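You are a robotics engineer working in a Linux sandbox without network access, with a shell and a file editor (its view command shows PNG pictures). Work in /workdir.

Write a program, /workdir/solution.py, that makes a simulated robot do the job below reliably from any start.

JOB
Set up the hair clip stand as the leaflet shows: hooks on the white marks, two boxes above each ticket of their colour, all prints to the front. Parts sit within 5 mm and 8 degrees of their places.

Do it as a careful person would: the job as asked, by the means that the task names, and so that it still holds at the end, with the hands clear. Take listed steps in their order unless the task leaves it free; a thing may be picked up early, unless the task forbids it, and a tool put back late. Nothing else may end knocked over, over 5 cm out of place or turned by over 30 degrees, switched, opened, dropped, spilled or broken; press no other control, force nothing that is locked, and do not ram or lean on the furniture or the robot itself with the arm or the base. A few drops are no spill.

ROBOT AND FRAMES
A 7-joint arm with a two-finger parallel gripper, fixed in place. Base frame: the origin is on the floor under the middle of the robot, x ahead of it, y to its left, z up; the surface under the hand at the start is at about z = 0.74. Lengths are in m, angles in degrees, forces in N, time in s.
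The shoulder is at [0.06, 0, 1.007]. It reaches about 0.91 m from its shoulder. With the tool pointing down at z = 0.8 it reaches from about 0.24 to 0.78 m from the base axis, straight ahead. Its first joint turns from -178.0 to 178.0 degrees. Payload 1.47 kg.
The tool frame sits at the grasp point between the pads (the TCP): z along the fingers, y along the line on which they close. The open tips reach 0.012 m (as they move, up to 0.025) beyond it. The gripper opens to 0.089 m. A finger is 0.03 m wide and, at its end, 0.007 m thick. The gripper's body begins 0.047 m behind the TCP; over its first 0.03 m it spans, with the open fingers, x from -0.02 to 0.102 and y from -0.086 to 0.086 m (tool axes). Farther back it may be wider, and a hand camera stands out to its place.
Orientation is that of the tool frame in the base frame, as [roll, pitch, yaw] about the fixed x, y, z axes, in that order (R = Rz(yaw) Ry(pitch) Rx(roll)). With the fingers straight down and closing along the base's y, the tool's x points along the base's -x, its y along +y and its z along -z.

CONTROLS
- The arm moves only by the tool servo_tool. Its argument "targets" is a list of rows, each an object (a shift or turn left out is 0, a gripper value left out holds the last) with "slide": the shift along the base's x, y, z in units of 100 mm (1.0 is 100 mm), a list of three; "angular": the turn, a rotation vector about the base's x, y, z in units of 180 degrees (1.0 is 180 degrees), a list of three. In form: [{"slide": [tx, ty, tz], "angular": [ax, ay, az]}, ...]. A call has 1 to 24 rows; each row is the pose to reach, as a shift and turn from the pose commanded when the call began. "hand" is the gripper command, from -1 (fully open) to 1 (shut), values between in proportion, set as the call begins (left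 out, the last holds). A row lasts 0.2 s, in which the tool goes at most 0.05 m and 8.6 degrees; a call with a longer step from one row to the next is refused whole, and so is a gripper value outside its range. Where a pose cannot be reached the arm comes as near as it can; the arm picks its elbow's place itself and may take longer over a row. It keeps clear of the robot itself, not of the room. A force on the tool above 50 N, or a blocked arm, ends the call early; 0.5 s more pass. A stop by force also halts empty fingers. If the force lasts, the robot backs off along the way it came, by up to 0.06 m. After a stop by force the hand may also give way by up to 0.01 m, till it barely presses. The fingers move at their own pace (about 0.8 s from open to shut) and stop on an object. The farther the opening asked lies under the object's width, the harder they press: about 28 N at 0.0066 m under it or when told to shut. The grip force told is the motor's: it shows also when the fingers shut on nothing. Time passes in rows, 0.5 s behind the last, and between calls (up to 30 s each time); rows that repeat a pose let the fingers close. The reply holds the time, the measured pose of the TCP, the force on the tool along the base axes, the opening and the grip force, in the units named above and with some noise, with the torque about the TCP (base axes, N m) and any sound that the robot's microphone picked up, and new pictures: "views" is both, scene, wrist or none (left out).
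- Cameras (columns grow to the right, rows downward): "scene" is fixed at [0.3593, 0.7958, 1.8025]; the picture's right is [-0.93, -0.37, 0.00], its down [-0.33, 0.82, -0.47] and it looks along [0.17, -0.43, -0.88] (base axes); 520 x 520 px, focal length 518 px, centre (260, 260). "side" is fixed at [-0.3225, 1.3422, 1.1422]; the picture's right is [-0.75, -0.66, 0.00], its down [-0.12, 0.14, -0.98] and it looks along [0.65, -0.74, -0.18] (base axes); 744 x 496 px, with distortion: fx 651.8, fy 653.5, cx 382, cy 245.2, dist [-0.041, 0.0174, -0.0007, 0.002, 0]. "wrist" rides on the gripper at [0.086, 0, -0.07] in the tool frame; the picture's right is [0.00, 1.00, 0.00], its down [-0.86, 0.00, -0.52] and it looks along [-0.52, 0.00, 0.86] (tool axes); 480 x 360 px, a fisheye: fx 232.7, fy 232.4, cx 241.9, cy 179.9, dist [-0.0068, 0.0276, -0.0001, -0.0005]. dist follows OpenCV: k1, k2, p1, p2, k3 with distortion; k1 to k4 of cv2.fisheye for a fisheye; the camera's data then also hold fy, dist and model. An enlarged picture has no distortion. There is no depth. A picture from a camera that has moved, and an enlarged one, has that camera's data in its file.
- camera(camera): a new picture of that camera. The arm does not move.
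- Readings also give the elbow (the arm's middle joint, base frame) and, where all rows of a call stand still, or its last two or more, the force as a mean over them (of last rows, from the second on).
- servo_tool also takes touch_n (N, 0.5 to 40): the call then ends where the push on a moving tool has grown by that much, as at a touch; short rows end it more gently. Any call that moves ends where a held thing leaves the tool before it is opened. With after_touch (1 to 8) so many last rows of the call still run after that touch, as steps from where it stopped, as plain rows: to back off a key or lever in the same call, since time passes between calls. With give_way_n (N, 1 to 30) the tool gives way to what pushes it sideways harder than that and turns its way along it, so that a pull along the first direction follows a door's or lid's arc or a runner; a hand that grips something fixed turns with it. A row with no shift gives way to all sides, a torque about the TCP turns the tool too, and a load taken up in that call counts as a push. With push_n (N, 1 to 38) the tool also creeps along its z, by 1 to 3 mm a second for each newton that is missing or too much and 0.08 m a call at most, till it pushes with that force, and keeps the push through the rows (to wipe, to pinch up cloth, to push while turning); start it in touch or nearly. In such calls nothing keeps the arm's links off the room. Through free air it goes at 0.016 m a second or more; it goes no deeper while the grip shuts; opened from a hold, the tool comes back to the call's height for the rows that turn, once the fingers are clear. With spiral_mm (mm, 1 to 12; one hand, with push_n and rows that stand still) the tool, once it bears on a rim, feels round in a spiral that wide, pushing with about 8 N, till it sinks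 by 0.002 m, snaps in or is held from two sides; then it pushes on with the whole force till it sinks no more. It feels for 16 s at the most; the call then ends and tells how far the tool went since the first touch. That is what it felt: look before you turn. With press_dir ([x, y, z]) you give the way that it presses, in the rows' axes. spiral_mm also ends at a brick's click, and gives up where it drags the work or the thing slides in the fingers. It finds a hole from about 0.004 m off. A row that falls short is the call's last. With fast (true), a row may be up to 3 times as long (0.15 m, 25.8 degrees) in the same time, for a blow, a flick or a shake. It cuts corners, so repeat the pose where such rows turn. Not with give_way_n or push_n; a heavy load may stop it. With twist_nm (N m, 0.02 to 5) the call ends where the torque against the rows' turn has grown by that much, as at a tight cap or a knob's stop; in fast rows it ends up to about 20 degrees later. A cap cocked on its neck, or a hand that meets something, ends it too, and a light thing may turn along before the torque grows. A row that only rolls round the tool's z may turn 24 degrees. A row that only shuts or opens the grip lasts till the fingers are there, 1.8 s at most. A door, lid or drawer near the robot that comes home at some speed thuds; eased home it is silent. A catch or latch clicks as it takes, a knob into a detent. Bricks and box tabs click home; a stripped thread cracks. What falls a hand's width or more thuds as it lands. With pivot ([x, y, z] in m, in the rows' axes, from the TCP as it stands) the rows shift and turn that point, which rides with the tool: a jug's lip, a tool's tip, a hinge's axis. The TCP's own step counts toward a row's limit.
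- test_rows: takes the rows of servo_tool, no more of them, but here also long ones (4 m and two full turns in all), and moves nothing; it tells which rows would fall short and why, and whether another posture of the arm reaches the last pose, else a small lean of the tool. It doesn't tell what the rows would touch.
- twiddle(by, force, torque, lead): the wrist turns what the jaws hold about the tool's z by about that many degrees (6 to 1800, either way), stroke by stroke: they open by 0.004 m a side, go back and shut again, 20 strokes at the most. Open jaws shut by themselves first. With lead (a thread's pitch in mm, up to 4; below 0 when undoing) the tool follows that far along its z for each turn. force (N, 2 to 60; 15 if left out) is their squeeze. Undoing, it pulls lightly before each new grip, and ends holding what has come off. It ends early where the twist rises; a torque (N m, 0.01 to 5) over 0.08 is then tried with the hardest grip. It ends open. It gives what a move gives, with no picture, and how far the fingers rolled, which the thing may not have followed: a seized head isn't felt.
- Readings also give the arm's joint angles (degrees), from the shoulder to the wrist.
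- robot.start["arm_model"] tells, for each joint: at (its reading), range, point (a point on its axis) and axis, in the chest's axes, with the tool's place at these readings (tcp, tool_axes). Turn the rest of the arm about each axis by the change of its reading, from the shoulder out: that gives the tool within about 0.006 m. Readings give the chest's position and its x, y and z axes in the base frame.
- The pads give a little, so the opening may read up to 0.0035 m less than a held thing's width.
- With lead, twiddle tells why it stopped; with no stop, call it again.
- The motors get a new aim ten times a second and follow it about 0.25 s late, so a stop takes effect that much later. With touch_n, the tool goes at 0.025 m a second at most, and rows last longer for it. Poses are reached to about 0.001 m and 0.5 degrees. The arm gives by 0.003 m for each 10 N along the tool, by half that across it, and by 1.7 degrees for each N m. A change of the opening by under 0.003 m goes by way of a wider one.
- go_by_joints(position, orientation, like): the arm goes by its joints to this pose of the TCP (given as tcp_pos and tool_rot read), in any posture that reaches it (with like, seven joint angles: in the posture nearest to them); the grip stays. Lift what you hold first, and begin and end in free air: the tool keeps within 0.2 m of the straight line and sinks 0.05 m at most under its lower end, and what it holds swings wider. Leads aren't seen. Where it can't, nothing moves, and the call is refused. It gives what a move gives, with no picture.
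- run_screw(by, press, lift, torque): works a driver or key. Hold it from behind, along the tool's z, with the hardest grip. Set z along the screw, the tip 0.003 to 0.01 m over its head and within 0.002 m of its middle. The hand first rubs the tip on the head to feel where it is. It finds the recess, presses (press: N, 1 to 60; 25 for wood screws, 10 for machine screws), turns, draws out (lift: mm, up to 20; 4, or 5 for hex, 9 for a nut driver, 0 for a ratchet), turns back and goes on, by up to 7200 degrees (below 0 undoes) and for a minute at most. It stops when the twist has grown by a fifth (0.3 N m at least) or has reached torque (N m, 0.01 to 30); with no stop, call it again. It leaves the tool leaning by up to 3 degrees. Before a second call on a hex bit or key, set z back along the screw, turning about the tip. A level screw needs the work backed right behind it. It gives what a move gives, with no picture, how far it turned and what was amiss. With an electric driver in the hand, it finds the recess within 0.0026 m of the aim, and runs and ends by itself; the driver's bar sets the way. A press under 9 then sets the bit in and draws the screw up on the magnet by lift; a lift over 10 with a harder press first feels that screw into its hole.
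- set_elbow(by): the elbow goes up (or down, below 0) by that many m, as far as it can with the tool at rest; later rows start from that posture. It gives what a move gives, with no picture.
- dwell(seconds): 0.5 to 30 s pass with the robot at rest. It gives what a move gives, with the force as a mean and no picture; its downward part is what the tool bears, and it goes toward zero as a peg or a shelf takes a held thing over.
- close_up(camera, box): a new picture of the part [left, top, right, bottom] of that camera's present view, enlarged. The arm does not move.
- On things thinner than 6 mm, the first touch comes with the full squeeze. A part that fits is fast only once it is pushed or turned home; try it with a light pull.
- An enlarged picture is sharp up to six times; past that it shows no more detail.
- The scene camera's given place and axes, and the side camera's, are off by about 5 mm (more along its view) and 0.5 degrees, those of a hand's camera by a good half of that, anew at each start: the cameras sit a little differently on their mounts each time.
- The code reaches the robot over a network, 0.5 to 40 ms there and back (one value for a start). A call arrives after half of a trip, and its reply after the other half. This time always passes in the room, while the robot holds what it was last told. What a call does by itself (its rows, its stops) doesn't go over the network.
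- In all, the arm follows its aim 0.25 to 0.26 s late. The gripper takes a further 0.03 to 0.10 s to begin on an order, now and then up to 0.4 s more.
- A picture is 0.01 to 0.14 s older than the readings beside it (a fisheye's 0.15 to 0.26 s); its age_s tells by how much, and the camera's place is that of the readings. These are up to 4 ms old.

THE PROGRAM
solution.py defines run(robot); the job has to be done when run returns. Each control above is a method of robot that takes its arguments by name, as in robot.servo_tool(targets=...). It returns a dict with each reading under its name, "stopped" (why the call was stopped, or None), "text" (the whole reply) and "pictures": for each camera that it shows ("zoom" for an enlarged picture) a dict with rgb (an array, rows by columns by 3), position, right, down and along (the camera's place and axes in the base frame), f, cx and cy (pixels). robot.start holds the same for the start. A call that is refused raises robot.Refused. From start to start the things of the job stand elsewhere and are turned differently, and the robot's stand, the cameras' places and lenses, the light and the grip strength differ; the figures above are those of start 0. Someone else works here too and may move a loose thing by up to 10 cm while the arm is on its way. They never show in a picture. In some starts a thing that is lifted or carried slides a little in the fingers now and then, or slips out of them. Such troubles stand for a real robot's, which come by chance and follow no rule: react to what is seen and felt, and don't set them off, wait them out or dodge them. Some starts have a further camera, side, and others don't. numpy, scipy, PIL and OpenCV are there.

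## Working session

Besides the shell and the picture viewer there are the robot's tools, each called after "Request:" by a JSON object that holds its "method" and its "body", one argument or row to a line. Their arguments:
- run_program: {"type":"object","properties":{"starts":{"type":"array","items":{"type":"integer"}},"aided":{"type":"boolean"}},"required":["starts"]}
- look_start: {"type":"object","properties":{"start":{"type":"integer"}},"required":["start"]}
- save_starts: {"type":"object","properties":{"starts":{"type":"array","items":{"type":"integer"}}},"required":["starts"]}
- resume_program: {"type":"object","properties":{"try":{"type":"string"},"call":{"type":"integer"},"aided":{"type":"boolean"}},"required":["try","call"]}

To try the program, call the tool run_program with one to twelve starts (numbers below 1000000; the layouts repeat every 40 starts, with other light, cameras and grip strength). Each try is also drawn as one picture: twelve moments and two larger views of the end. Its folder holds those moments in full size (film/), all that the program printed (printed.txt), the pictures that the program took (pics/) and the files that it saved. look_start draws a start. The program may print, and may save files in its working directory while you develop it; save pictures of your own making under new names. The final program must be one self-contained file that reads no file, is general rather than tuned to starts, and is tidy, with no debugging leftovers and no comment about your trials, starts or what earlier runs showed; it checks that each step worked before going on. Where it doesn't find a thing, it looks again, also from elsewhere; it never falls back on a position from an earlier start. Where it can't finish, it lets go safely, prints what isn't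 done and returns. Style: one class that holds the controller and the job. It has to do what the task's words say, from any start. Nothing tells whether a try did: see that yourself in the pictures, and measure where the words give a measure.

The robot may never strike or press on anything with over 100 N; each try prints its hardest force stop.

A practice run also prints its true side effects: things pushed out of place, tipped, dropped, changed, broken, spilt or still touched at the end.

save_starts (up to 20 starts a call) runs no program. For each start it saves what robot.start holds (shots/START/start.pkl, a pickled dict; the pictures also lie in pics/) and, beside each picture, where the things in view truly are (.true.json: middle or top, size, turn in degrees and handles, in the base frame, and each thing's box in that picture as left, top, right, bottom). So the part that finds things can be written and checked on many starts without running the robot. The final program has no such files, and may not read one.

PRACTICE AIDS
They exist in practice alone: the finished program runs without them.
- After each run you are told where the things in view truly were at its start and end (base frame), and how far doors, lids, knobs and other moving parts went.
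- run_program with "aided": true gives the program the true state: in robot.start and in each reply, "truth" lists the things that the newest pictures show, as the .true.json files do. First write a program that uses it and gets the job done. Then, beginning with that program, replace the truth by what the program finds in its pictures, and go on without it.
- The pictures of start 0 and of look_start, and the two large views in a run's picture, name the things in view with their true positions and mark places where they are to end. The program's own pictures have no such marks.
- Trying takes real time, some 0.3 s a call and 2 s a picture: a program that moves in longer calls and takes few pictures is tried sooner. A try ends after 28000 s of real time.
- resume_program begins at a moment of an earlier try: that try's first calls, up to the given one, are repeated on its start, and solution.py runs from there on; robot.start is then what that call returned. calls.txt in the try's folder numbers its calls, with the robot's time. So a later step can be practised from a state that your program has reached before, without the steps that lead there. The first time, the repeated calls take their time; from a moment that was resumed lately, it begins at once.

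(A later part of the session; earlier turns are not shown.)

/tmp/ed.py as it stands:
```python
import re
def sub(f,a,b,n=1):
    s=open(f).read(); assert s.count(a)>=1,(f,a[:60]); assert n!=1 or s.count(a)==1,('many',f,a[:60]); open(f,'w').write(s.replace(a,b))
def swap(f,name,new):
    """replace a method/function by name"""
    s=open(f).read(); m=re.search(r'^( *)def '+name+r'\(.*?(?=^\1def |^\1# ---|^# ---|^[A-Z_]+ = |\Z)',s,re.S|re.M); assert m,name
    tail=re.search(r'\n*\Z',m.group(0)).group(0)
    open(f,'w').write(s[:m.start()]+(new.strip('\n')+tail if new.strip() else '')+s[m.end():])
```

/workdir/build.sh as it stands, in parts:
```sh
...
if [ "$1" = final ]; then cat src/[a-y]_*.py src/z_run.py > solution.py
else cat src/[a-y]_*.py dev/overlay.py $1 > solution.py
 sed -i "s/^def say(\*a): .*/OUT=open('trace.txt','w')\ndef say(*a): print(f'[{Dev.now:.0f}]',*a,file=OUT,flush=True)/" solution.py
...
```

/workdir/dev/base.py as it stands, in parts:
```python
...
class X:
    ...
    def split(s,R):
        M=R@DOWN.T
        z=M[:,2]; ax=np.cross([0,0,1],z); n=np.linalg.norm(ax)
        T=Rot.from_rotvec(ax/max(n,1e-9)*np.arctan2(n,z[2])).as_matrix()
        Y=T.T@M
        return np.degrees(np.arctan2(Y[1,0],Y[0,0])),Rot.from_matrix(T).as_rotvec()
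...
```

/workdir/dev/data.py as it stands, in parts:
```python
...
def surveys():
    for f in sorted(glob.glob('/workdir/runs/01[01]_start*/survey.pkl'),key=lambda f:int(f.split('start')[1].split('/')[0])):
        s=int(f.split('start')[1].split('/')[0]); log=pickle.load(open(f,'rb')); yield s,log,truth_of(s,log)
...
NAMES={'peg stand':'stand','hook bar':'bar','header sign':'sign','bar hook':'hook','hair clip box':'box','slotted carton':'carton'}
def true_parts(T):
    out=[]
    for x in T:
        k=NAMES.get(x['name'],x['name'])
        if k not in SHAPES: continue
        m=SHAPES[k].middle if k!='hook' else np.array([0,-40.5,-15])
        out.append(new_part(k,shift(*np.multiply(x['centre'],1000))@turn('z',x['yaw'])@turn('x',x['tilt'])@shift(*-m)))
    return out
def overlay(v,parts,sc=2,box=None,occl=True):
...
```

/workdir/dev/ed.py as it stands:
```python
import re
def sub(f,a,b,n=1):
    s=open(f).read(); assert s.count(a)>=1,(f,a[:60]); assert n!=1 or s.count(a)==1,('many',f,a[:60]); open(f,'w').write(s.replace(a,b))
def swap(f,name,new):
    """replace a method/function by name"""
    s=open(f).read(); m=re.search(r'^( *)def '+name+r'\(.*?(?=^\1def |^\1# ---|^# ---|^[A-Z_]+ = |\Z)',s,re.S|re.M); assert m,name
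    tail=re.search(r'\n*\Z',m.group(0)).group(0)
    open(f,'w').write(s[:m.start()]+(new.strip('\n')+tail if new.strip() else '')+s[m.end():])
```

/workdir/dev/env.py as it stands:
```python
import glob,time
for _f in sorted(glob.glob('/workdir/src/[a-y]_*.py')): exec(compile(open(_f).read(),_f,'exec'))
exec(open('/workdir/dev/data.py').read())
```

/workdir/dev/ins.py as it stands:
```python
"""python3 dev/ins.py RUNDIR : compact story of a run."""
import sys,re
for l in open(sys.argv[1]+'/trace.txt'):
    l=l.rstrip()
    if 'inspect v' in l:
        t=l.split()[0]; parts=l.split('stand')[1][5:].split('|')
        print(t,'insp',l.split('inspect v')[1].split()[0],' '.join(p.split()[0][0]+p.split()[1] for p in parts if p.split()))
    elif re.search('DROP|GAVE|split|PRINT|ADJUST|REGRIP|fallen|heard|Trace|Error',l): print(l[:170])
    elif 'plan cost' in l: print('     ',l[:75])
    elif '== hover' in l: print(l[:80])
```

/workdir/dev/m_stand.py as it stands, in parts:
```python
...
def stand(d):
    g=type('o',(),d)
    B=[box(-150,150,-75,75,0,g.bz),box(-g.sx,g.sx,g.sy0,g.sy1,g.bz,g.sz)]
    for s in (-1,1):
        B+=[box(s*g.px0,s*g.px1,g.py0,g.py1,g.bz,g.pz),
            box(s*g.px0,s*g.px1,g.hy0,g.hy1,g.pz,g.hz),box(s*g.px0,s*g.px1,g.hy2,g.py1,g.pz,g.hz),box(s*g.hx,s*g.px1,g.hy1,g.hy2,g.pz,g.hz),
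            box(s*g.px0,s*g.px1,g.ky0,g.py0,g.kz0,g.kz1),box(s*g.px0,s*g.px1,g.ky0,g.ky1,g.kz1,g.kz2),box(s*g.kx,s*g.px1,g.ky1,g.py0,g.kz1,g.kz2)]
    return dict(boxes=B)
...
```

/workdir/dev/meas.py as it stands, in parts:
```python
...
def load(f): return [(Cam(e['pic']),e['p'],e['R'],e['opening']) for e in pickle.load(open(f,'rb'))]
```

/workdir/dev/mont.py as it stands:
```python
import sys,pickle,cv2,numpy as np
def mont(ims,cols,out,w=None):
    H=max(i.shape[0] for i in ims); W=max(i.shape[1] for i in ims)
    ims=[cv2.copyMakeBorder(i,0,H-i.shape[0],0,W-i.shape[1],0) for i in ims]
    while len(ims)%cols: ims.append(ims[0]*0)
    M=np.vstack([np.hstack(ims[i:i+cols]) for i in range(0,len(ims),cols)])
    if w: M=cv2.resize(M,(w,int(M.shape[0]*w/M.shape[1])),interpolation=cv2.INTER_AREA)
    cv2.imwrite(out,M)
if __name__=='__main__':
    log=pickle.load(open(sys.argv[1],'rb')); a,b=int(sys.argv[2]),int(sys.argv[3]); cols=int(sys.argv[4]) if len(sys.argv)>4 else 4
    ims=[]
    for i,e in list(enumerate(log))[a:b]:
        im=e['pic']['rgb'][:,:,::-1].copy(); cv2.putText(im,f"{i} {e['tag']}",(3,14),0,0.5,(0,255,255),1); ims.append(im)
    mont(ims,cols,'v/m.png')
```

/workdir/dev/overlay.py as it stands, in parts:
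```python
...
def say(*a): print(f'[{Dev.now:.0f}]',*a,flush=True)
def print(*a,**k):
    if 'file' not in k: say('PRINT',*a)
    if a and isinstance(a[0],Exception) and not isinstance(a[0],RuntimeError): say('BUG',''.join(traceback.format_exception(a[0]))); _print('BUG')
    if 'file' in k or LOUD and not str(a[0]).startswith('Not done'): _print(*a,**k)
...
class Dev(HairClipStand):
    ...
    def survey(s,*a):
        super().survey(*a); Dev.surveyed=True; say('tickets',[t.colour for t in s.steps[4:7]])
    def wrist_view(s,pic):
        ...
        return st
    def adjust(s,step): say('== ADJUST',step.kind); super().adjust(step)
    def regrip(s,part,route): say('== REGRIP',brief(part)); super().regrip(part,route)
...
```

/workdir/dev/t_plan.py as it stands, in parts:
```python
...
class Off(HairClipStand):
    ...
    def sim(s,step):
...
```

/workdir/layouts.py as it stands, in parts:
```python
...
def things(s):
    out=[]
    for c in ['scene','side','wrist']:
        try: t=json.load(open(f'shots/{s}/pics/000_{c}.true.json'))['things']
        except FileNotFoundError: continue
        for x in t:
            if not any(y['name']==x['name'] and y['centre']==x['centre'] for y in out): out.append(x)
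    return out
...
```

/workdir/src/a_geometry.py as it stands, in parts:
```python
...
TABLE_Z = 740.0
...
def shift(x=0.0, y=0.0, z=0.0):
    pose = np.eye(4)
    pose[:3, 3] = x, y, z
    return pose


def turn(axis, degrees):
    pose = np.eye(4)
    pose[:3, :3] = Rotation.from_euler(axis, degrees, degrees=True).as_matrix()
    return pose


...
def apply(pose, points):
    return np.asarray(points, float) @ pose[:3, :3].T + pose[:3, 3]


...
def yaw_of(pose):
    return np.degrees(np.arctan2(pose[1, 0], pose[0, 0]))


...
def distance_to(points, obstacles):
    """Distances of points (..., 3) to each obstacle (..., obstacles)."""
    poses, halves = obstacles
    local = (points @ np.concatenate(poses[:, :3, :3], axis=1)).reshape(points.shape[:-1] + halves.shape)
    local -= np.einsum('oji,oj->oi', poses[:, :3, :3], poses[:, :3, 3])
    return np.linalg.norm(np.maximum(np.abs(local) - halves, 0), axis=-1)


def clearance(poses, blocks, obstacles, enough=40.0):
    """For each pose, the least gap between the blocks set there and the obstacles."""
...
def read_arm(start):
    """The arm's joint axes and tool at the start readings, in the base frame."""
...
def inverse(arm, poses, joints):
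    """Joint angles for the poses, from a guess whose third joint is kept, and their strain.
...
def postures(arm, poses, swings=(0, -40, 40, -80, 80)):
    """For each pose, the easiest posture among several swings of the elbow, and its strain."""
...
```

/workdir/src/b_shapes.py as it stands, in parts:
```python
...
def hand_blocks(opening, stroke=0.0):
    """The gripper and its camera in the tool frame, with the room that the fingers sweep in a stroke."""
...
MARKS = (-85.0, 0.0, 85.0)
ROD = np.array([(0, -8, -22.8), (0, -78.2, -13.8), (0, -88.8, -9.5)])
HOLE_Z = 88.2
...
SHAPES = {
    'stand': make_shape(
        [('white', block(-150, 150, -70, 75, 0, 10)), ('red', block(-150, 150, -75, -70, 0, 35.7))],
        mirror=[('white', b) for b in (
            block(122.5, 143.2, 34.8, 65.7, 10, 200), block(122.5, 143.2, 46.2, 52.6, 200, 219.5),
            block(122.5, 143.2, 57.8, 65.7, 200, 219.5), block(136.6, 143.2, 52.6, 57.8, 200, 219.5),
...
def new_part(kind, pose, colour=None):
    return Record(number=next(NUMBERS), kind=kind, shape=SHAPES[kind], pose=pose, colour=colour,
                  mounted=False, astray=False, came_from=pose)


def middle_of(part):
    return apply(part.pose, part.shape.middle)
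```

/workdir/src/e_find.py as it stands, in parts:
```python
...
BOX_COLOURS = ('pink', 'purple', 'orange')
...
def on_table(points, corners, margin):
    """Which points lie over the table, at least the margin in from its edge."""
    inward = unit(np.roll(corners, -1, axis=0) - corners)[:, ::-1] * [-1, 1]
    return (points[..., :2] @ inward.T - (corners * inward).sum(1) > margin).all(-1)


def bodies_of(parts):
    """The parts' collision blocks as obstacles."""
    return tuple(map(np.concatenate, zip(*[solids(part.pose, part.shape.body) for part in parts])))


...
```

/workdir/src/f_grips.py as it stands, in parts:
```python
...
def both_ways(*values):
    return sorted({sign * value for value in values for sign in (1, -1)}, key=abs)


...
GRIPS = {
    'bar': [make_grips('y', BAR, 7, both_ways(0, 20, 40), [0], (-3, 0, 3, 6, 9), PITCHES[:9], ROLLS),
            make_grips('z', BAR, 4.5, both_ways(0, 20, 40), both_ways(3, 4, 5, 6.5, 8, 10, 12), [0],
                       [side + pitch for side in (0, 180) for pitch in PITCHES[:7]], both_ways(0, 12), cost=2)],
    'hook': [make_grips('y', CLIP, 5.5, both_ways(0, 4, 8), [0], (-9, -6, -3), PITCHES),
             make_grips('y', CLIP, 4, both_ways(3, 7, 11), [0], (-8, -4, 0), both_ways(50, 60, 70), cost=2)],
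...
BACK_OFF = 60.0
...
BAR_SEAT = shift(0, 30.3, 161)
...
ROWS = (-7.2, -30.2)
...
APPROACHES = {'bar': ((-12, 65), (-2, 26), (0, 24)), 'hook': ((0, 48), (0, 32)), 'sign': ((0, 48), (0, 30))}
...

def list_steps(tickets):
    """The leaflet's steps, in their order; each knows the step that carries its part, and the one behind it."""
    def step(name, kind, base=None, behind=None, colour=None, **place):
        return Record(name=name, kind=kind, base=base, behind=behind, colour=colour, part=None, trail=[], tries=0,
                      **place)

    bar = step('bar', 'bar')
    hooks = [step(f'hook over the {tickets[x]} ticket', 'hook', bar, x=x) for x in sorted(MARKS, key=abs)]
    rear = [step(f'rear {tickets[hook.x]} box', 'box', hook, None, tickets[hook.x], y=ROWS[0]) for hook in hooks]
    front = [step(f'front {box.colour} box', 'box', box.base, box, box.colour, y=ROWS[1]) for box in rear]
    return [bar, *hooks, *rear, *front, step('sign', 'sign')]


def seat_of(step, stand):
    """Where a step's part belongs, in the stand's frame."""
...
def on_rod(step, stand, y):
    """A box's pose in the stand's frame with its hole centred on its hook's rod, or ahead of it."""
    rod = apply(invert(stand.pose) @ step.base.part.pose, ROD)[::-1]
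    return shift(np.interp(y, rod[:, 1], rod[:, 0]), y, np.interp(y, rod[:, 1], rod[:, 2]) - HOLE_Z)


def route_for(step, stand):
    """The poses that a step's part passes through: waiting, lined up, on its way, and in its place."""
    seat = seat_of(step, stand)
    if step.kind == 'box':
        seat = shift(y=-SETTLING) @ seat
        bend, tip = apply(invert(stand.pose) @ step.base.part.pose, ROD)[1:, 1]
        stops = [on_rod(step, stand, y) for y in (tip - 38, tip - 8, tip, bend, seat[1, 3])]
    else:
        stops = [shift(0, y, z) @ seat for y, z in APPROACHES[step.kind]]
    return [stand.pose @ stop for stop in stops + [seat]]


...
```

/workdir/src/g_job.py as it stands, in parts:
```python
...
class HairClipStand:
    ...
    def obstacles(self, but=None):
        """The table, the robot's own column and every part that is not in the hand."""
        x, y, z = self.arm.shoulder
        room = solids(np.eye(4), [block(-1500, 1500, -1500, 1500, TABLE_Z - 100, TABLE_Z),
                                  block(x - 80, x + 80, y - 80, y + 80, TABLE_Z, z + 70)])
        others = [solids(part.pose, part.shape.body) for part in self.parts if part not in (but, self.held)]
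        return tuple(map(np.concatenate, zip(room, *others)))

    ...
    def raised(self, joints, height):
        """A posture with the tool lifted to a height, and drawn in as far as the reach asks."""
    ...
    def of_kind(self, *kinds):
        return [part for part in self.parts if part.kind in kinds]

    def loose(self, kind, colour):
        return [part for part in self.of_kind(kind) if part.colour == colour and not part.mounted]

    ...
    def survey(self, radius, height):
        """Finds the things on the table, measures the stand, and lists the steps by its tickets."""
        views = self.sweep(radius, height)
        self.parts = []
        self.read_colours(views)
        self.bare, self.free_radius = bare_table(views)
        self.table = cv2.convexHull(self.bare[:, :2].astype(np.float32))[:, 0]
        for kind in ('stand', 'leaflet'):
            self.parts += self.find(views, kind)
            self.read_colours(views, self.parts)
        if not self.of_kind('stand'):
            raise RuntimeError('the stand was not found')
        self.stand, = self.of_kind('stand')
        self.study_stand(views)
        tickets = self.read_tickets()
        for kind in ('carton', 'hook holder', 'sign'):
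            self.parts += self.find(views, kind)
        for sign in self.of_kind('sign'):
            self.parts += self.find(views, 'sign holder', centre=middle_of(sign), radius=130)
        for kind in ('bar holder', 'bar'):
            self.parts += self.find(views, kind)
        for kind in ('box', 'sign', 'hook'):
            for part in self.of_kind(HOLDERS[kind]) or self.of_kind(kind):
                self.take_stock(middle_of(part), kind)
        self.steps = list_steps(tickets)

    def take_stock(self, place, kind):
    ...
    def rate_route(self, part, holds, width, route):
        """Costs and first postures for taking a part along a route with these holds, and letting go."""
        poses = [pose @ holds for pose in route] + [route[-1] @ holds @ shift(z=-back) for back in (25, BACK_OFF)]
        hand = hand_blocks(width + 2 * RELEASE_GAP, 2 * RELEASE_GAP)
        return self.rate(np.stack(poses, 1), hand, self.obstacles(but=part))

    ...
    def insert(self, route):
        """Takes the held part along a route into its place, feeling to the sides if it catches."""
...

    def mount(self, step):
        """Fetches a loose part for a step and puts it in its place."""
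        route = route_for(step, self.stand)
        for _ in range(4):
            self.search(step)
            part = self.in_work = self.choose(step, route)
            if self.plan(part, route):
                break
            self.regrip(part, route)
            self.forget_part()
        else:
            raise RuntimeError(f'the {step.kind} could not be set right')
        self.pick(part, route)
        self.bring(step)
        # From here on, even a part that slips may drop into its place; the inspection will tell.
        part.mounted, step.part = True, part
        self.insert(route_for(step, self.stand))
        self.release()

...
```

```bash
cd /workdir; cat > /tmp/a.py <<'E'
exec(open('/workdir/dev/env.py').read())
for s,log,T in surveys():
    P=true_parts(T); print(s,len(log),dict(Counter(p.kind for p in P)), [x['name'] for x in T if NAMES.get(x['name'],x['name']) not in SHAPES])
E
python3 /tmp/a.py | cut -c1-220; cat /tmp/c.py
```

```text
0 5 {'stand': 1, 'bar': 1, 'sign': 1, 'hook': 3, 'box': 6, 'hook holder': 1, 'carton': 1, 'sign holder': 1} []
1 5 {'stand': 1, 'bar': 1, 'sign': 1, 'hook': 3, 'box': 6, 'hook holder': 1, 'carton': 1, 'sign holder': 1} []
4 5 {'stand': 1, 'bar': 1, 'sign': 1, 'hook': 3, 'box': 6, 'hook holder': 1, 'carton': 1, 'sign holder': 1} []
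7 5 {'stand': 1, 'bar': 1, 'sign': 1, 'hook': 3, 'box': 6, 'hook holder': 1, 'carton': 1, 'sign holder': 1} []
17 5 {'stand': 1, 'bar': 1, 'sign': 1, 'hook': 3, 'box': 6, 'hook holder': 1, 'carton': 1, 'sign holder': 1} []
18 5 {'stand': 1, 'bar': 1, 'sign': 1, 'hook': 3, 'box': 6, 'hook holder': 1, 'carton': 1, 'sign holder': 1} []
21 5 {'stand': 1, 'bar': 1, 'sign': 1, 'hook': 3, 'box': 6, 'carton': 1, 'sign holder': 1} []
23 5 {'stand': 1, 'bar': 1, 'sign': 1, 'hook': 3, 'box': 6, 'hook holder': 1, 'carton': 1, 'sign holder': 1} []
25 5 {'stand': 1, 'bar': 1, 'sign': 1, 'hook': 3, 'box': 6, 'hook holder': 1, 'bar holder': 1, 'carton': 1} []
30 5 {'stand': 1, 'bar': 1, 'sign': 1, 'hook': 3, 'box': 6, 'hook holder': 1, 'carton': 1, 'sign holder': 1, 'bar holder': 1} []
31 5 {'stand': 1, 'bar': 1, 'sign': 1, 'hook': 3, 'box': 6, 'hook holder': 1, 'carton': 1, 'sign holder': 1, 'bar holder': 1} []
34 5 {'stand': 1, 'bar': 1, 'sign': 1, 'hook': 3, 'box': 6, 'carton': 1, 'sign holder': 1} []
35 5 {'stand': 1, 'bar': 1, 'sign': 1, 'hook': 3, 'box': 6, 'hook holder': 1, 'carton': 1, 'sign holder': 1, 'bar holder': 1} []
37 5 {'stand': 1, 'bar': 1, 'sign': 1, 'hook': 3, 'box': 6, 'carton': 1, 'sign holder': 1} []
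exec(open('/workdir/dev/t_plan.py').read())
for d in RUNS[int(sys.argv[1])::2]:
    out=[]
    for k in range(11):
        J=Off(d,k)
        try: r=J.sim(J.steps[k])
        except Exception as e: r='EXC '+repr(e)
        out.append(r.replace('ok ','').rsplit(' ',2)[0])
    print(d[4:],' '.join(out),flush=True)
```

```bash
cd /workdir; cat > /tmp/a.py <<'E'
exec(open('/workdir/dev/env.py').read())
import re
for s in range(40):
    T=things(s); P=true_parts(T); st=pickle.load(open(f'shots/{s}/start.pkl','rb')); arm=read_arm(st)
    S=[p for p in P if p.kind=='stand']
    c=Counter(p.kind for p in P)
    far=max(np.linalg.norm((apply(S[0].pose,[x,-95,0])-arm.shoulder)[:2]) for x in (-85,85)) if S else 0
    print(s,np.round(arm.shoulder),np.round(S[0].pose[:2,3]),round(yaw_of(S[0].pose)),'far',round(far),' '.join(f'{k}:{c[k]}' for k in SHAPES if c[k]!={'hook':3,'box':6}.get(k,1)))
E
python3 /tmp/a.py | cut -c1-220
```

```text
0 [  60.    0. 1007.] [575. 263.] -172 far 692 bar holder:0 hook holder:0 carton:0 sign holder:0 leaflet:0
1 [  60.    0. 1007.] [585. 154.] -81 far 474 bar holder:0 hook holder:0 carton:0 sign holder:0 leaflet:0
2 [  60.    0. 1007.] [ 517. -317.] 55 far 657 bar holder:0 carton:0 sign holder:0 leaflet:0
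3 [  60.    0. 1007.] [518. 161.] -89 far 437 bar holder:0 sign holder:0 leaflet:0
4 [  60.   -0. 1007.] [504. 246.] -100 far 503 bar holder:0 carton:0 sign holder:0 leaflet:0
5 [  60.    0. 1007.] [506. 274.] -162 far 632 bar holder:0 hook holder:0 sign holder:0 leaflet:0
6 [  60.   -0. 1007.] [563. 162.] 67 far 656 bar holder:0 carton:0 sign holder:0 leaflet:0
7 [  60.    0. 1007.] [605. 298.] -6 far 649 bar holder:0 carton:0 sign holder:0 leaflet:0
8 [  60.   -0. 1007.] [515. 204.] -6 far 539 carton:0 sign holder:0 leaflet:0
9 [  60.    0. 1007.] [674. 137.] -172 far 727 bar holder:0 hook holder:0 carton:0 sign holder:0 leaflet:0
10 [  60.    0. 1007.] [424. 149.] 104 far 504 bar holder:0 sign holder:0 leaflet:0
11 [  60.    0. 1007.] [495. 279.] -91 far 500 bar holder:0 hook holder:0 leaflet:0
12 [  60.   -0. 1007.] [525. 159.] -137 far 544 bar holder:0 hook holder:0 leaflet:0
13 [  60.    0. 1007.] [566. 151.] -160 far 615 bar holder:0 carton:0 sign holder:0 leaflet:0
14 [  60.   -0. 1007.] [502. 228.] 89 far 622 bar holder:0 hook holder:0 sign holder:0 leaflet:0
15 [  60.    0. 1007.] [503. 283.] -163 far 637 bar holder:0 hook holder:0 leaflet:0
16 [  60.   -0. 1007.] [590. 240.] -14 far 603 bar holder:0 sign holder:0 leaflet:0
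17 [  60.    0. 1007.] [441. 291.] 0 far 506 bar holder:0 carton:0 sign holder:0 leaflet:0
18 [  60.    0. 1007.] [ 557. -351.] 90 far 735 bar holder:0 hook holder:0 leaflet:0
19 [  60.   -0. 1007.] [524. 199.] 158 far 632 bar holder:0 hook holder:0 carton:0 sign holder:0 leaflet:0
20 [  60.    0. 1007.] [481. 221.] 86 far 601 bar holder:0 hook holder:0 carton:0 sign holder:0 leaflet:0
21 [  60.   -0. 1007.] [533. 158.] 92 far 616 bar holder:0 hook holder:0 carton:0 sign holder:0 leaflet:0
22 [  60.   -0. 1007.] [542. 284.] -166 far 671 bar holder:0 hook holder:0 sign holder:0 leaflet:0
23 [  60.    0. 1007.] [478. 326.] 179 far 656 bar holder:0 hook holder:0 carton:0 sign holder:0 leaflet:0
24 [  60.    0. 1007.] [519. 114.] 170 far 592 bar holder:0 carton:0 sign holder:0 leaflet:0
25 [  60.   -0. 1007.] [568. 306.] 83 far 720 carton:0 sign holder:0 leaflet:0
26 [  60.    0. 1007.] [685.   3.] 55 far 752 bar holder:0 hook holder:0 sign holder:0 leaflet:0
27 [  60.    0. 1007.] [505. 326.] 169 far 679 bar holder:0 carton:0 sign holder:0 leaflet:0
28 [  60.    0. 1007.] [540. 270.] 23 far 633 bar holder:0 carton:0 sign holder:0 leaflet:0
29 [  60.   -0. 1007.] [473. 154.] 31 far 547 bar holder:0 carton:0 sign holder:0 leaflet:0
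30 [  60.    0. 1007.] [351. 379.] 169 far 602 carton:0 sign holder:0 leaflet:0
31 [  60.    0. 1007.] [484. 186.] -84 far 413 carton:0 sign holder:0 leaflet:0
32 [  60.   -0. 1007.] [504. 133.] 143 far 590 bar holder:0 carton:0 sign holder:0 leaflet:0
33 [  60.    0. 1007.] [527. 298.] -4 far 580 bar holder:0 hook holder:0 leaflet:0
34 [  60.   -0. 1007.] [ 320. -481.] -122 far 520 bar holder:0 hook holder:0 leaflet:0
35 [  60.    0. 1007.] [562. 155.] 72 far 652 carton:0 sign holder:0 leaflet:0
36 [  60.   -0. 1007.] [668.  34.] -177 far 701 bar holder:0 hook holder:0 leaflet:0
37 [  60.    0. 1007.] [ 266. -472.] 7 far 633 bar holder:0 hook holder:0 leaflet:0
38 [  60.    0. 1007.] [469. 275.] -112 far 525 bar holder:0 hook holder:0 leaflet:0
39 [  60.    0. 1007.] [472. 180.] -18 far 468 bar holder:0 hook holder:0 sign holder:0 leaflet:0
```

```bash
cd /workdir; python3 - <<'E'
exec(open('dev/ed.py').read())
f='src/f_grips.py'
sub(f,"""        stops = [on_rod(step, stand, y) for y in (tip - 38, tip - 8, tip, bend, seat[1, 3])]
    else:
        stops = [shift(0, y, z) @ seat for y, z in APPROACHES[step.kind]]
    return [stand.pose @ stop for stop in stops + [seat]]
""","""        stops = [on_rod(step, stand, y) for y in (tip - 38, tip - 8, tip, bend, seat[1, 3])]
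        swing = shift(z=HOLE_Z) @ turn('y', step.swing) @ shift(z=-HOLE_Z)
        return [stand.pose @ stop @ swing for stop in stops + [seat]]
    return [stand.pose @ shift(0, y, z) @ seat for y, z in APPROACHES[step.kind] + ((0, 0),)]
""")
sub(f,"""        return Record(name=name, kind=kind, base=base, behind=behind, colour=colour, part=None, trail=[], tries=0,
                      **place)""","""        return Record(name=name, kind=kind, base=base, behind=behind, colour=colour, part=None, trail=[], tries=0,
                      swing=0, **place)""")
f='src/g_job.py'
sub(f,"""    def mount(self, step):
        \"\"\"Fetches a loose part for a step and puts it in its place.\"\"\"
        route = route_for(step, self.stand)
""","""    def choose_swing(self, step):
        \"\"\"Where the arm hardly reaches a rod, has the box threaded on swung outward, with the hand leaning.\"\"\"
        grips, costs = GRIPS['box'][0], {}
        for step.swing in both_ways(0, 6, 12, 18, 24):
            rated, _ = self.rate_route(None, grips.holds, grips.width, route_for(step, self.stand))
            costs[step.swing] = np.sort(rated + grips.costs)[30] + abs(step.swing) / 4
            if costs[0] < 8:
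                break
        step.swing = min(costs, key=costs.get)

    def mount(self, step):
        \"\"\"Fetches a loose part for a step and puts it in its place.\"\"\"
        if step.kind == 'box':
            self.choose_swing(step)
        route = route_for(step, self.stand)
""")
E
cat >> dev/t_plan.py <<'E'
def logs_by_layout():
    out={}
    for f in sorted(glob.glob('/workdir/runs/0[1-9]*_start*/log.pkl')):
        if int(f.split('/')[-2][:3])>=17: out[int(f.split('start')[1].split('/')[0])%40]=f
    return out
class Nom(Off):
    """the planner on a layout, from the true places"""
    def __init__(s,n,seed=0):
        s.arm=read_arm(pickle.load(open(f'/workdir/shots/{n}/start.pkl','rb'))); s.held=None; s.opening=60; s.n=0
        s.parts=true_parts(things(n)); rng=np.random.default_rng(n+seed)
        for p,c in zip(s.of_kind('box'),rng.permutation(BOX_COLOURS*2)): p.colour=str(c)
        def add(kind,xy,yaw):
            if not s.of_kind(kind): s.parts.append(new_part(kind,shift(*xy,TABLE_Z)@turn('z',yaw)))
        B=s.of_kind('box'); add('carton',np.mean([b.pose[:2,3] for b in B],0),yaw_of(B[0].pose))
        g,=s.of_kind('sign'); add('sign holder',g.pose[:2,3],yaw_of(g.pose))
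        H=[h for h in s.of_kind('hook') if middle_of(h)[2]>765]; add('hook holder',np.mean([h.pose[:2,3] for h in H],0),yaw_of(H[0].pose))
        for h in s.of_kind('hook'):
            if middle_of(h)[2]<765: h.pose=shift(*middle_of(h)[:2],TABLE_Z)@turn('z',yaw_of(h.pose))@shift(0,42,29)@turn('x',12)
        f=logs_by_layout().get(n); s.known=bool(f)
        if f:
            L=pickle.load(open(f,'rb')); s.table=L['table']; s.parts+=[new_part(*p) for p in L['parts'] if p[0] in('leaflet','bar holder') and not s.of_kind(p[0])]
        else:
            s.table=cv2.convexHull(np.float32([p.pose[:2,3]+d for p in s.parts for d in itertools.product((-130,130),repeat=2)]))[:,0]
        s.stand,=s.of_kind('stand'); s.steps=list_steps(dict(zip(MARKS,BOX_COLOURS)))
        t=np.arange(-1200,1201,10.); g=np.dstack(np.meshgrid(t,t,[TABLE_Z],indexing='ij'))
        m=on_table(g,s.table,10); m[m]=distance_to(g[m]+[0,0,3],bodies_of(s.parts)).min(-1)>15
        s.bare=g[m]; s.free_radius=10*cv2.distanceTransform(m.astype(np.uint8),cv2.DIST_L2,5)[m]
        s.joints=s.raised(s.arm.at.copy(),1200)
    def whole(s):
        out=[]
        for st in s.steps:
            if st.kind=='box': s.choose_swing(st)
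            r=s.sim(st); p=s.held or s.loose(st.kind,st.colour)[0]
            if s.held: s.joints=inverse(s.arm,(route_for(st,s.stand)[-1]@s.hold@shift(z=-60))[None],s.joints[None])[0][0]
            s.held=None; p.pose=s.stand.pose@seat_of(st,s.stand); p.mounted=True; st.part=p
            r=r.replace('ok ','').rsplit(' ',2); out.append(r[0]+(f's{st.swing}' if st.swing else '')+(r[1] if s.worst<0.7 else ''))
        return ' '.join(out)
E
cat > /tmp/n.py <<'E'
exec(open('/workdir/dev/t_plan.py').read())
for n in map(int,sys.argv[1:]):
    t=time.time(); J=Nom(n); print(n,'L' if J.known else '-',J.whole(),f'{time.time()-t:.0f}s',flush=True)
E
export OMP_NUM_THREADS=1 OPENBLAS_NUM_THREADS=1; (python3 /tmp/n.py 9 26 25 18 > /tmp/o1 2>&1 & python3 /tmp/n.py 36 0 22 27 > /tmp/o2 2>&1; wait); cat /tmp/o1 /tmp/o2
```

```text
9 L [1.1] [4.2] [5.1] [4.8] [1.3] FAIL no grip [1.2, 0.9, 0.9] [2.8] [1.5] FAIL no grip [1.2, 0.9, 0.9] [3.1] [0.4] 216s
26 - [0.7] [4.8] [4.8] [4.8] [1.9] [3.8] FAIL no grip [1.2, 0.9, 0.9] [2.6] [3.5] [5.6] [2.8] 153s
25 L [1.9] [4.8] [4.8] [4.8] [1.3] [3.2] [3.4] [1.5] [3.2] [3.2] [1.5] 45s
18 L [22.3, 1.1] [4.8] [4.8] [6.3] [1.3] [5.6] [3.6] [1.7] [8.0] [3.4] [0.4] 64s
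36 - [0.7] [5.5] [5.8] [5.6] [1.0] [5.6] [3.1] [1.5] [3.6]s6 [3.2] [0.4] 50s
0 L [3.6] [3.6] [4.8] [4.8] [1.0] [3.6] [2.8] [1.4] [3.6] [2.9] [0.4] 40s
22 - [1.1] [4.8] [4.8] [4.8] [1.0] [2.8] [2.8] [1.2] [3.2] [3.2] [0.4] 35s
27 - [15.9] [3.8] [4.8] [4.8] [1.0] [2.8] [2.8] [1.3] [3.1] [2.9] [0.4] 34s
```

```bash
cd /workdir; cat > /tmp/a.py <<'E'
exec(open('/workdir/dev/t_plan.py').read())
for n,k in ((9,5),(26,6)):
  J=Nom(n)
  for st in J.steps[:k]:
    p=J.loose(st.kind,st.colour)[0]; p.pose=J.stand.pose@seat_of(st,J.stand); p.mounted=True; st.part=p
  st=J.steps[k]; g=GRIPS['box'][0]
  for st.swing in (0,6,-6,12,-12,18,-18,24,-24,32,-32):
        route=route_for(st,J.stand)
        c,q=J.rate_route(None,g.holds,g.width,route)
        poses=np.stack([p@g.holds for p in route]+[route[-1]@g.holds@shift(z=-b) for b in (25,BACK_OFF)],1)
        gaps=clearance(poses.reshape(-1,4,4),hand_blocks(g.width+8,8),J.obstacles(),8).reshape(poses.shape[:2]).min(1)
        ok=gaps>1.2
        reach=np.isfinite(postures(J.arm,poses[:,0])[1])
        print(n,st.swing,'clear',ok.sum(),'reach',reach.sum(),'ok',np.isfinite(c).sum(),np.sort(c+g.costs)[[0,5,30]])
E
python3 /tmp/a.py
```

```text
9 0 clear 60 reach 228 ok 0 [inf inf inf]
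9 6 clear 34 reach 432 ok 26 [6.27 6.6   inf]
9 -6 clear 27 reach 0 ok 0 [inf inf inf]
9 12 clear 0 reach 568 ok 0 [inf inf inf]
9 -12 clear 19 reach 0 ok 0 [inf inf inf]
9 18 clear 0 reach 638 ok 0 [inf inf inf]
9 -18 clear 0 reach 0 ok 0 [inf inf inf]
9 24 clear 0 reach 704 ok 0 [inf inf inf]
9 -24 clear 0 reach 0 ok 0 [inf inf inf]
9 32 clear 0 reach 730 ok 0 [inf inf inf]
9 -32 clear 0 reach 0 ok 0 [inf inf inf]
26 0 clear 228 reach 300 ok 0 [inf inf inf]
26 6 clear 244 reach 280 ok 0 [inf inf inf]
26 -6 clear 162 reach 350 ok 8 [7.57 8.06  inf]
26 12 clear 238 reach 252 ok 0 [inf inf inf]
26 -12 clear 76 reach 352 ok 0 [inf inf inf]
26 18 clear 143 reach 208 ok 0 [inf inf inf]
26 -18 clear 10 reach 392 ok 0 [inf inf inf]
26 24 clear 132 reach 202 ok 0 [inf inf inf]
26 -24 clear 10 reach 424 ok 0 [inf inf inf]
26 32 clear 115 reach 146 ok 0 [inf inf inf]
26 -32 clear 20 reach 428 ok 0 [inf inf inf]
```

```bash
cd /workdir; cat > /tmp/a.py <<'E'
exec(open('/workdir/dev/t_plan.py').read())
for n,k,done in ((9,5,[0,1,2,3]),(9,8,range(7)),(26,6,[0,1,2,3]),(26,9,range(7))):
  J=Nom(n)
  for st in [J.steps[i] for i in done]:
    p=J.loose(st.kind,st.colour)[0]; p.pose=J.stand.pose@seat_of(st,J.stand); p.mounted=True; st.part=p
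  st=J.steps[k]; g=GRIPS['box'][0]
  for st.swing in np.array((0,4,8,12,18))*(1 if n==9 else -1):
        route=route_for(st,J.stand)
        c,q=J.rate_route(None,g.holds,g.width,route)
        poses=np.stack([p@g.holds for p in route]+[route[-1]@g.holds@shift(z=-b) for b in (25,BACK_OFF)],1)
        gaps=clearance(poses.reshape(-1,4,4),hand_blocks(g.width+8,8),J.obstacles(),8).reshape(poses.shape[:2]).min(1)
        ok=gaps>1.2
        reach=[int(np.isfinite(postures(J.arm,poses[ok,i])[1]).sum()) if ok.any() else 0 for i in range(8)]
        hit={o.kind:int((clearance(poses.reshape(-1,4,4),hand_blocks(g.width+8,8),bodies_of([o]),8).reshape(poses.shape[:2]).min(1)<1.2).sum()) for o in J.of_kind('leaflet','stand','bar')}
        print(n,k,st.swing,'clear',ok.sum(),'reach',reach,'ok',np.isfinite(c).sum(),np.sort(c+g.costs)[[0,5,30]],hit)
E
python3 /tmp/a.py
```

```text
9 5 0 clear 82 reach [0, 0, 0, 0, 6, 18, 0, 0] ok 0 [inf inf inf] {'stand': 354, 'bar': 282, 'leaflet': 344}
9 5 4 clear 90 reach [44, 78, 82, 90, 90, 90, 90, 84] ok 44 [3.03 4.14 5.47] {'stand': 352, 'bar': 295, 'leaflet': 340}
9 5 8 clear 106 reach [106, 106, 106, 106, 106, 106, 106, 106] ok 102 [1.19 1.47 2.44] {'stand': 352, 'bar': 306, 'leaflet': 328}
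9 5 12 clear 120 reach [120, 120, 120, 120, 120, 120, 120, 120] ok 120 [1.47 1.83 2.38] {'stand': 350, 'bar': 316, 'leaflet': 314}
9 5 18 clear 71 reach [71, 71, 71, 71, 71, 71, 71, 71] ok 71 [4.31 4.37 5.21] {'stand': 338, 'bar': 331, 'leaflet': 297}
9 8 0 clear 54 reach [0, 1, 1, 2, 7, 9, 0, 0] ok 0 [inf inf inf] {'stand': 250, 'bar': 213, 'leaflet': 344}
9 8 4 clear 53 reach [28, 53, 53, 53, 53, 53, 53, 47] ok 28 [2.83 3.79  inf] {'stand': 246, 'bar': 225, 'leaflet': 340}
9 8 8 clear 52 reach [52, 52, 52, 52, 52, 52, 52, 52] ok 52 [1.69 2.14 3.91] {'stand': 244, 'bar': 235, 'leaflet': 328}
9 8 12 clear 59 reach [59, 59, 59, 59, 59, 59, 59, 59] ok 59 [2.03 2.62 4.19] {'stand': 240, 'bar': 244, 'leaflet': 314}
9 8 18 clear 0 reach [0, 0, 0, 0, 0, 0, 0, 0] ok 0 [inf inf inf] {'stand': 224, 'bar': 257, 'leaflet': 297}
26 6 0 clear 272 reach [0, 18, 18, 26, 78, 82, 74, 74] ok 0 [inf inf inf] {'stand': 354, 'bar': 282}
26 6 -4 clear 274 reach [8, 24, 36, 68, 120, 122, 96, 80] ok 8 [6.13 8.58  inf] {'stand': 352, 'bar': 295}
26 6 -8 clear 273 reach [27, 55, 75, 85, 153, 153, 139, 103] ok 27 [2.73 3.81  inf] {'stand': 352, 'bar': 306}
26 6 -12 clear 276 reach [30, 88, 88, 88, 156, 156, 156, 148] ok 30 [1.55 2.38  inf] {'stand': 350, 'bar': 316}
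26 6 -18 clear 85 reach [53, 61, 71, 75, 75, 75, 75, 75] ok 53 [4.34 4.73 7.08] {'stand': 338, 'bar': 331}
26 9 0 clear 227 reach [4, 25, 25, 25, 53, 55, 39, 25] ok 4 [ 4. inf inf] {'stand': 250, 'bar': 213}
26 9 -4 clear 220 reach [10, 24, 24, 44, 56, 56, 56, 52] ok 10 [4.91 6.3   inf] {'stand': 246, 'bar': 225}
26 9 -8 clear 216 reach [20, 22, 42, 52, 52, 52, 52, 52] ok 20 [3.24 4.56  inf] {'stand': 244, 'bar': 235}
26 9 -12 clear 210 reach [18, 50, 50, 50, 56, 58, 50, 50] ok 18 [2.4  3.58  inf] {'stand': 240, 'bar': 244}
26 9 -18 clear 78 reach [0, 0, 0, 0, 0, 0, 0, 0] ok 0 [inf inf inf] {'stand': 224, 'bar': 257}
```

```bash
cd /workdir; python3 - <<'E'
exec(open('dev/ed.py').read())
f='src/f_grips.py'
sub(f,"def list_steps(tickets):","def list_steps(tickets, remoteness=abs):")
sub(f,'''    """The leaflet's steps, in their order; each knows the step that carries its part, and the one behind it."""
''','''    """The leaflet's steps, in their order; each knows the step that carries its part, and the one behind it.

    A row of boxes begins at the most remote mark, where the hand needs the most room.
    """
''')
sub(f,"""    rear = [step(f'rear {tickets[hook.x]} box', 'box', hook, None, tickets[hook.x], y=ROWS[0]) for hook in hooks]
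""","""    rear = [step(f'rear {tickets[hook.x]} box', 'box', hook, None, tickets[hook.x], y=ROWS[0])
            for hook in sorted(hooks, key=lambda hook: -remoteness(hook.x))]
""")
f='src/g_job.py'
sub(f,"""        self.steps = list_steps(tickets)
""","""        self.steps = list_steps(tickets, self.remoteness)

    def remoteness(self, x):
        \"\"\"How far from the shoulder the tip of a hook is at this place on the bar.\"\"\"
        return np.linalg.norm(apply(self.stand.pose @ BAR_SEAT @ shift(x), ROD[-1]) - self.arm.shoulder)
""")
sub(f,"both_ways(0, 6, 12, 18, 24):\n            rated","both_ways(0, 4, 8, 12, 16):\n            rated")
sub(f,"np.sort(rated + grips.costs)[30] + abs(step.swing) / 4\n            if costs[0] < 8:","np.sort(rated + grips.costs)[5] + abs(step.swing) / 4\n            if costs[0] < 5:")
sub('dev/t_plan.py',"""        s.stand,=s.of_kind('stand'); s.steps=list_steps(dict(zip(MARKS,BOX_COLOURS)))
        t=np.arange(-1200,1201,10.); g=np.dstack(np.meshgrid(t,t,[TABLE_Z],indexing='ij'))
        m=on_table(g,s.table,10); m[m]=distance_to(g[m]+[0,0,3],bodies_of(s.parts)).min(-1)>15
        s.bare=g[m]; s.free_radius=10*cv2.distanceTransform(m.astype(np.uint8),cv2.DIST_L2,5)[m]
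        s.joints=s.raised(s.arm.at""","""        s.stand,=s.of_kind('stand'); s.steps=list_steps(dict(zip(MARKS,BOX_COLOURS)),s.remoteness)
        t=np.arange(-1200,1201,10.); g=np.dstack(np.meshgrid(t,t,[TABLE_Z],indexing='ij'))
        m=on_table(g,s.table,10); m[m]=distance_to(g[m]+[0,0,3],bodies_of(s.parts)).min(-1)>15
        s.bare=g[m]; s.free_radius=10*cv2.distanceTransform(m.astype(np.uint8),cv2.DIST_L2,5)[m]
        s.joints=s.raised(s.arm.at""")
sub('dev/overlay.py',"say('tickets',[t.colour for t in s.steps[4:7]])","say('tickets',[next(t.colour for t in s.steps[4:7] if t.base.x==x) for x in (0,-85,85)])")
sub('dev/overlay.py',"    def adjust(s,step):","    def choose_swing(s,step):\n        super().choose_swing(step)\n        if step.swing: say('SWING',step.swing)\n    def adjust(s,step):")
sub('dev/ins.py',"DROP|","SWING|BUG|DROP|")
E
export OMP_NUM_THREADS=1 OPENBLAS_NUM_THREADS=1; (python3 /tmp/n.py 9 25 36 1 3 5 7 11 13 15 17 19 21 23 27 29 31 33 35 37 39 > /tmp/o1 2>&1 & python3 /tmp/n.py 26 18 0 2 4 6 8 10 12 14 16 20 22 24 28 30 32 34 38 > /tmp/o2 2>&1 &) ; for f in runs/0[12]*/trace.txt; do echo $f $(grep -m1 "inspect v" $f | cut -c1-80); done 2>/dev/null | tail -24; grep -n "" runs/022_start9/calls.txt | sed -n 72,90p
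```

```text
runs/017_start24/trace.txt [114] inspect v 22 stand 0.78 ba 0.2 0.3 0.8 a0.2 s0.78
runs/017_start4/trace.txt [110] inspect v 22 stand 0.77 ba -0.9 0.1 -0.2 a0.3 s0.76
runs/018_start0/trace.txt
runs/018_start1/trace.txt
runs/018_start13/trace.txt
runs/018_start18/trace.txt [84] inspect v 16 stand 0.78
runs/018_start2/trace.txt
runs/018_start25/trace.txt [104] inspect v 22 stand 0.81
runs/018_start4/trace.txt
runs/018_start5/trace.txt
runs/019_start0/trace.txt [112] inspect v 22 stand 0.77 ba 0.0 0.3 0.3 s76
runs/019_start1/trace.txt [119] inspect v 22 stand 0.76 ba 0.5 -0.1 0.2 s37
runs/019_start13/trace.txt [121] inspect v 22 stand 0.78 ba 0.2 0.3 0.1 s48
runs/019_start2/trace.txt [117] inspect v 22 stand 0.81 ba 0.9 0.4 0.2 s76
runs/019_start4/trace.txt [120] inspect v 22 stand 0.80 ba -0.2 -0.1 0.1 s78
runs/019_start5/trace.txt [118] inspect v 22 stand 0.78 ba 0.3 0.3 0.3 s79
runs/020_start1/trace.txt [125] inspect v 25 stand 0.76 ba 0.5 0.5 0.1 s41
runs/020_start12/trace.txt [133] inspect v 25 stand 0.76 ba 0.7 0.2 0.1 s44
runs/020_start25/trace.txt [106] inspect v 21 stand 0.81
runs/020_start5/trace.txt [126] inspect v 25 stand 0.78 ba -0.4 0.1 0.1 s76
runs/021_start10/trace.txt [122] inspect v 21 stand 0.80
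runs/021_start15/trace.txt [116] inspect v 23 stand 0.81
runs/023_start11/trace.txt [135] inspect v 25 stand 0.78 ba 0.2 -0.1 0.1 s40
runs/023_start9/trace.txt [131] inspect v 25 stand 0.73 ba -0.3 0.4 0.3 s33
72:72 114.7 s close_up
73:73 116.9 s go_by_joints
74:74 118.9 s go_by_joints
75:75 119.6 s servo_tool
76:76 119.7 s close_up
77:77 123.6 s go_by_joints
78:78 126.9 s go_by_joints
79:79 127.6 s servo_tool
80:80 130.6 s go_by_joints
81:81 131.4 s servo_tool
82:82 134.4 s go_by_joints
83:83 135.2 s servo_tool
84:84 141.1 s go_by_joints
85:85 141.9 s servo_tool
86:86 144.0 s go_by_joints
87:87 146.0 s go_by_joints
88:88 146.8 s servo_tool
89:89 151.1 s go_by_joints
90:90 151.9 s servo_tool
```

```bash
cd /workdir; ls runs/022_start9/pics/*.png | sed -n 24,40p | xargs -n1 basename | tr '\n' ' '; python3 - <<'E'
import cv2,glob,sys
sys.path.insert(0,'dev')
from mont import mont
fs=[f for f in sorted(glob.glob('runs/022_start9/pics/*.png')) if 57<=int(f.split('/')[-1][:3])<=76]
print(fs)
ims=[cv2.resize(cv2.imread(f),(480,480)) if 'zoom' in f else cv2.imread(f) for f in fs if 'zoom' in f]
mont(ims,2,'v/a.png')
E
```

```text
062_zoom.png 072_wrist.png 073_zoom.png 075_wrist.png 076_zoom.png 085_wrist.png 086_zoom.png 088_wrist.png 089_zoom.png 093_wrist.png 094_zoom.png 098_wrist.png 101_wrist.png 103_wrist.png 106_wrist.png 109_wrist.png 112_wrist.png ['runs/022_start9/pics/057_wrist.png', 'runs/022_start9/pics/061_wrist.png', 'runs/022_start9/pics/062_zoom.png', 'runs/022_start9/pics/072_wrist.png', 'runs/022_start9/pics/073_zoom.png', 'runs/022_start9/pics/075_wrist.png', 'runs/022_start9/pics/076_zoom.png']
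```

View /workdir/v/a.png

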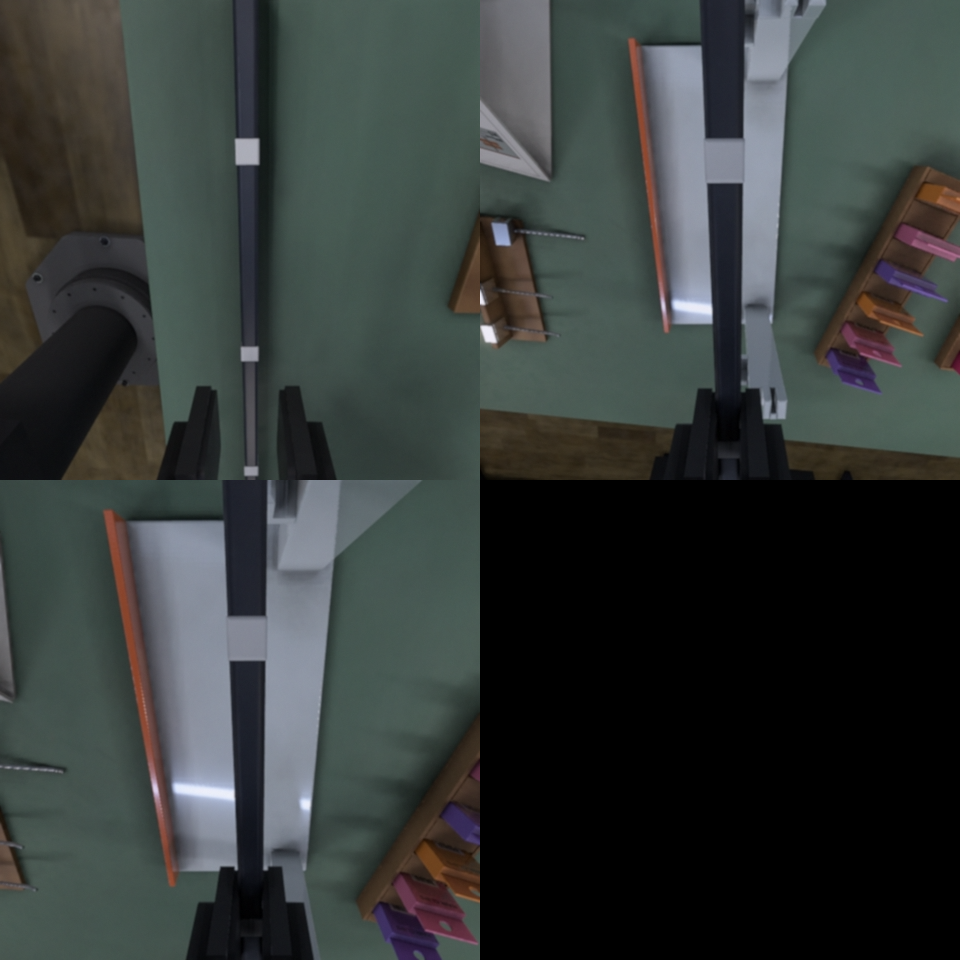

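```bash
cd /workdir; python3 - <<'E'
import cv2,glob,sys
sys.path.insert(0,'dev')
from mont import mont
fs=[f for f in sorted(glob.glob('runs/022_start9/pics/*.png')) if 85<=int(f.split('/')[-1][:3])<=94]
ims=[cv2.imread(f) for f in fs]; print([i.shape for i in ims])
ims=[cv2.resize(i,(400,400*i.shape[0]//i.shape[1])) for i in ims]
mont(ims[::2]+ims[1::2],3,'v/a.png')
E
cat /tmp/o1 /tmp/o2
```

```text
[(360, 480, 3), (480, 480, 3), (360, 480, 3), (480, 480, 3), (360, 480, 3), (480, 480, 3)]
```

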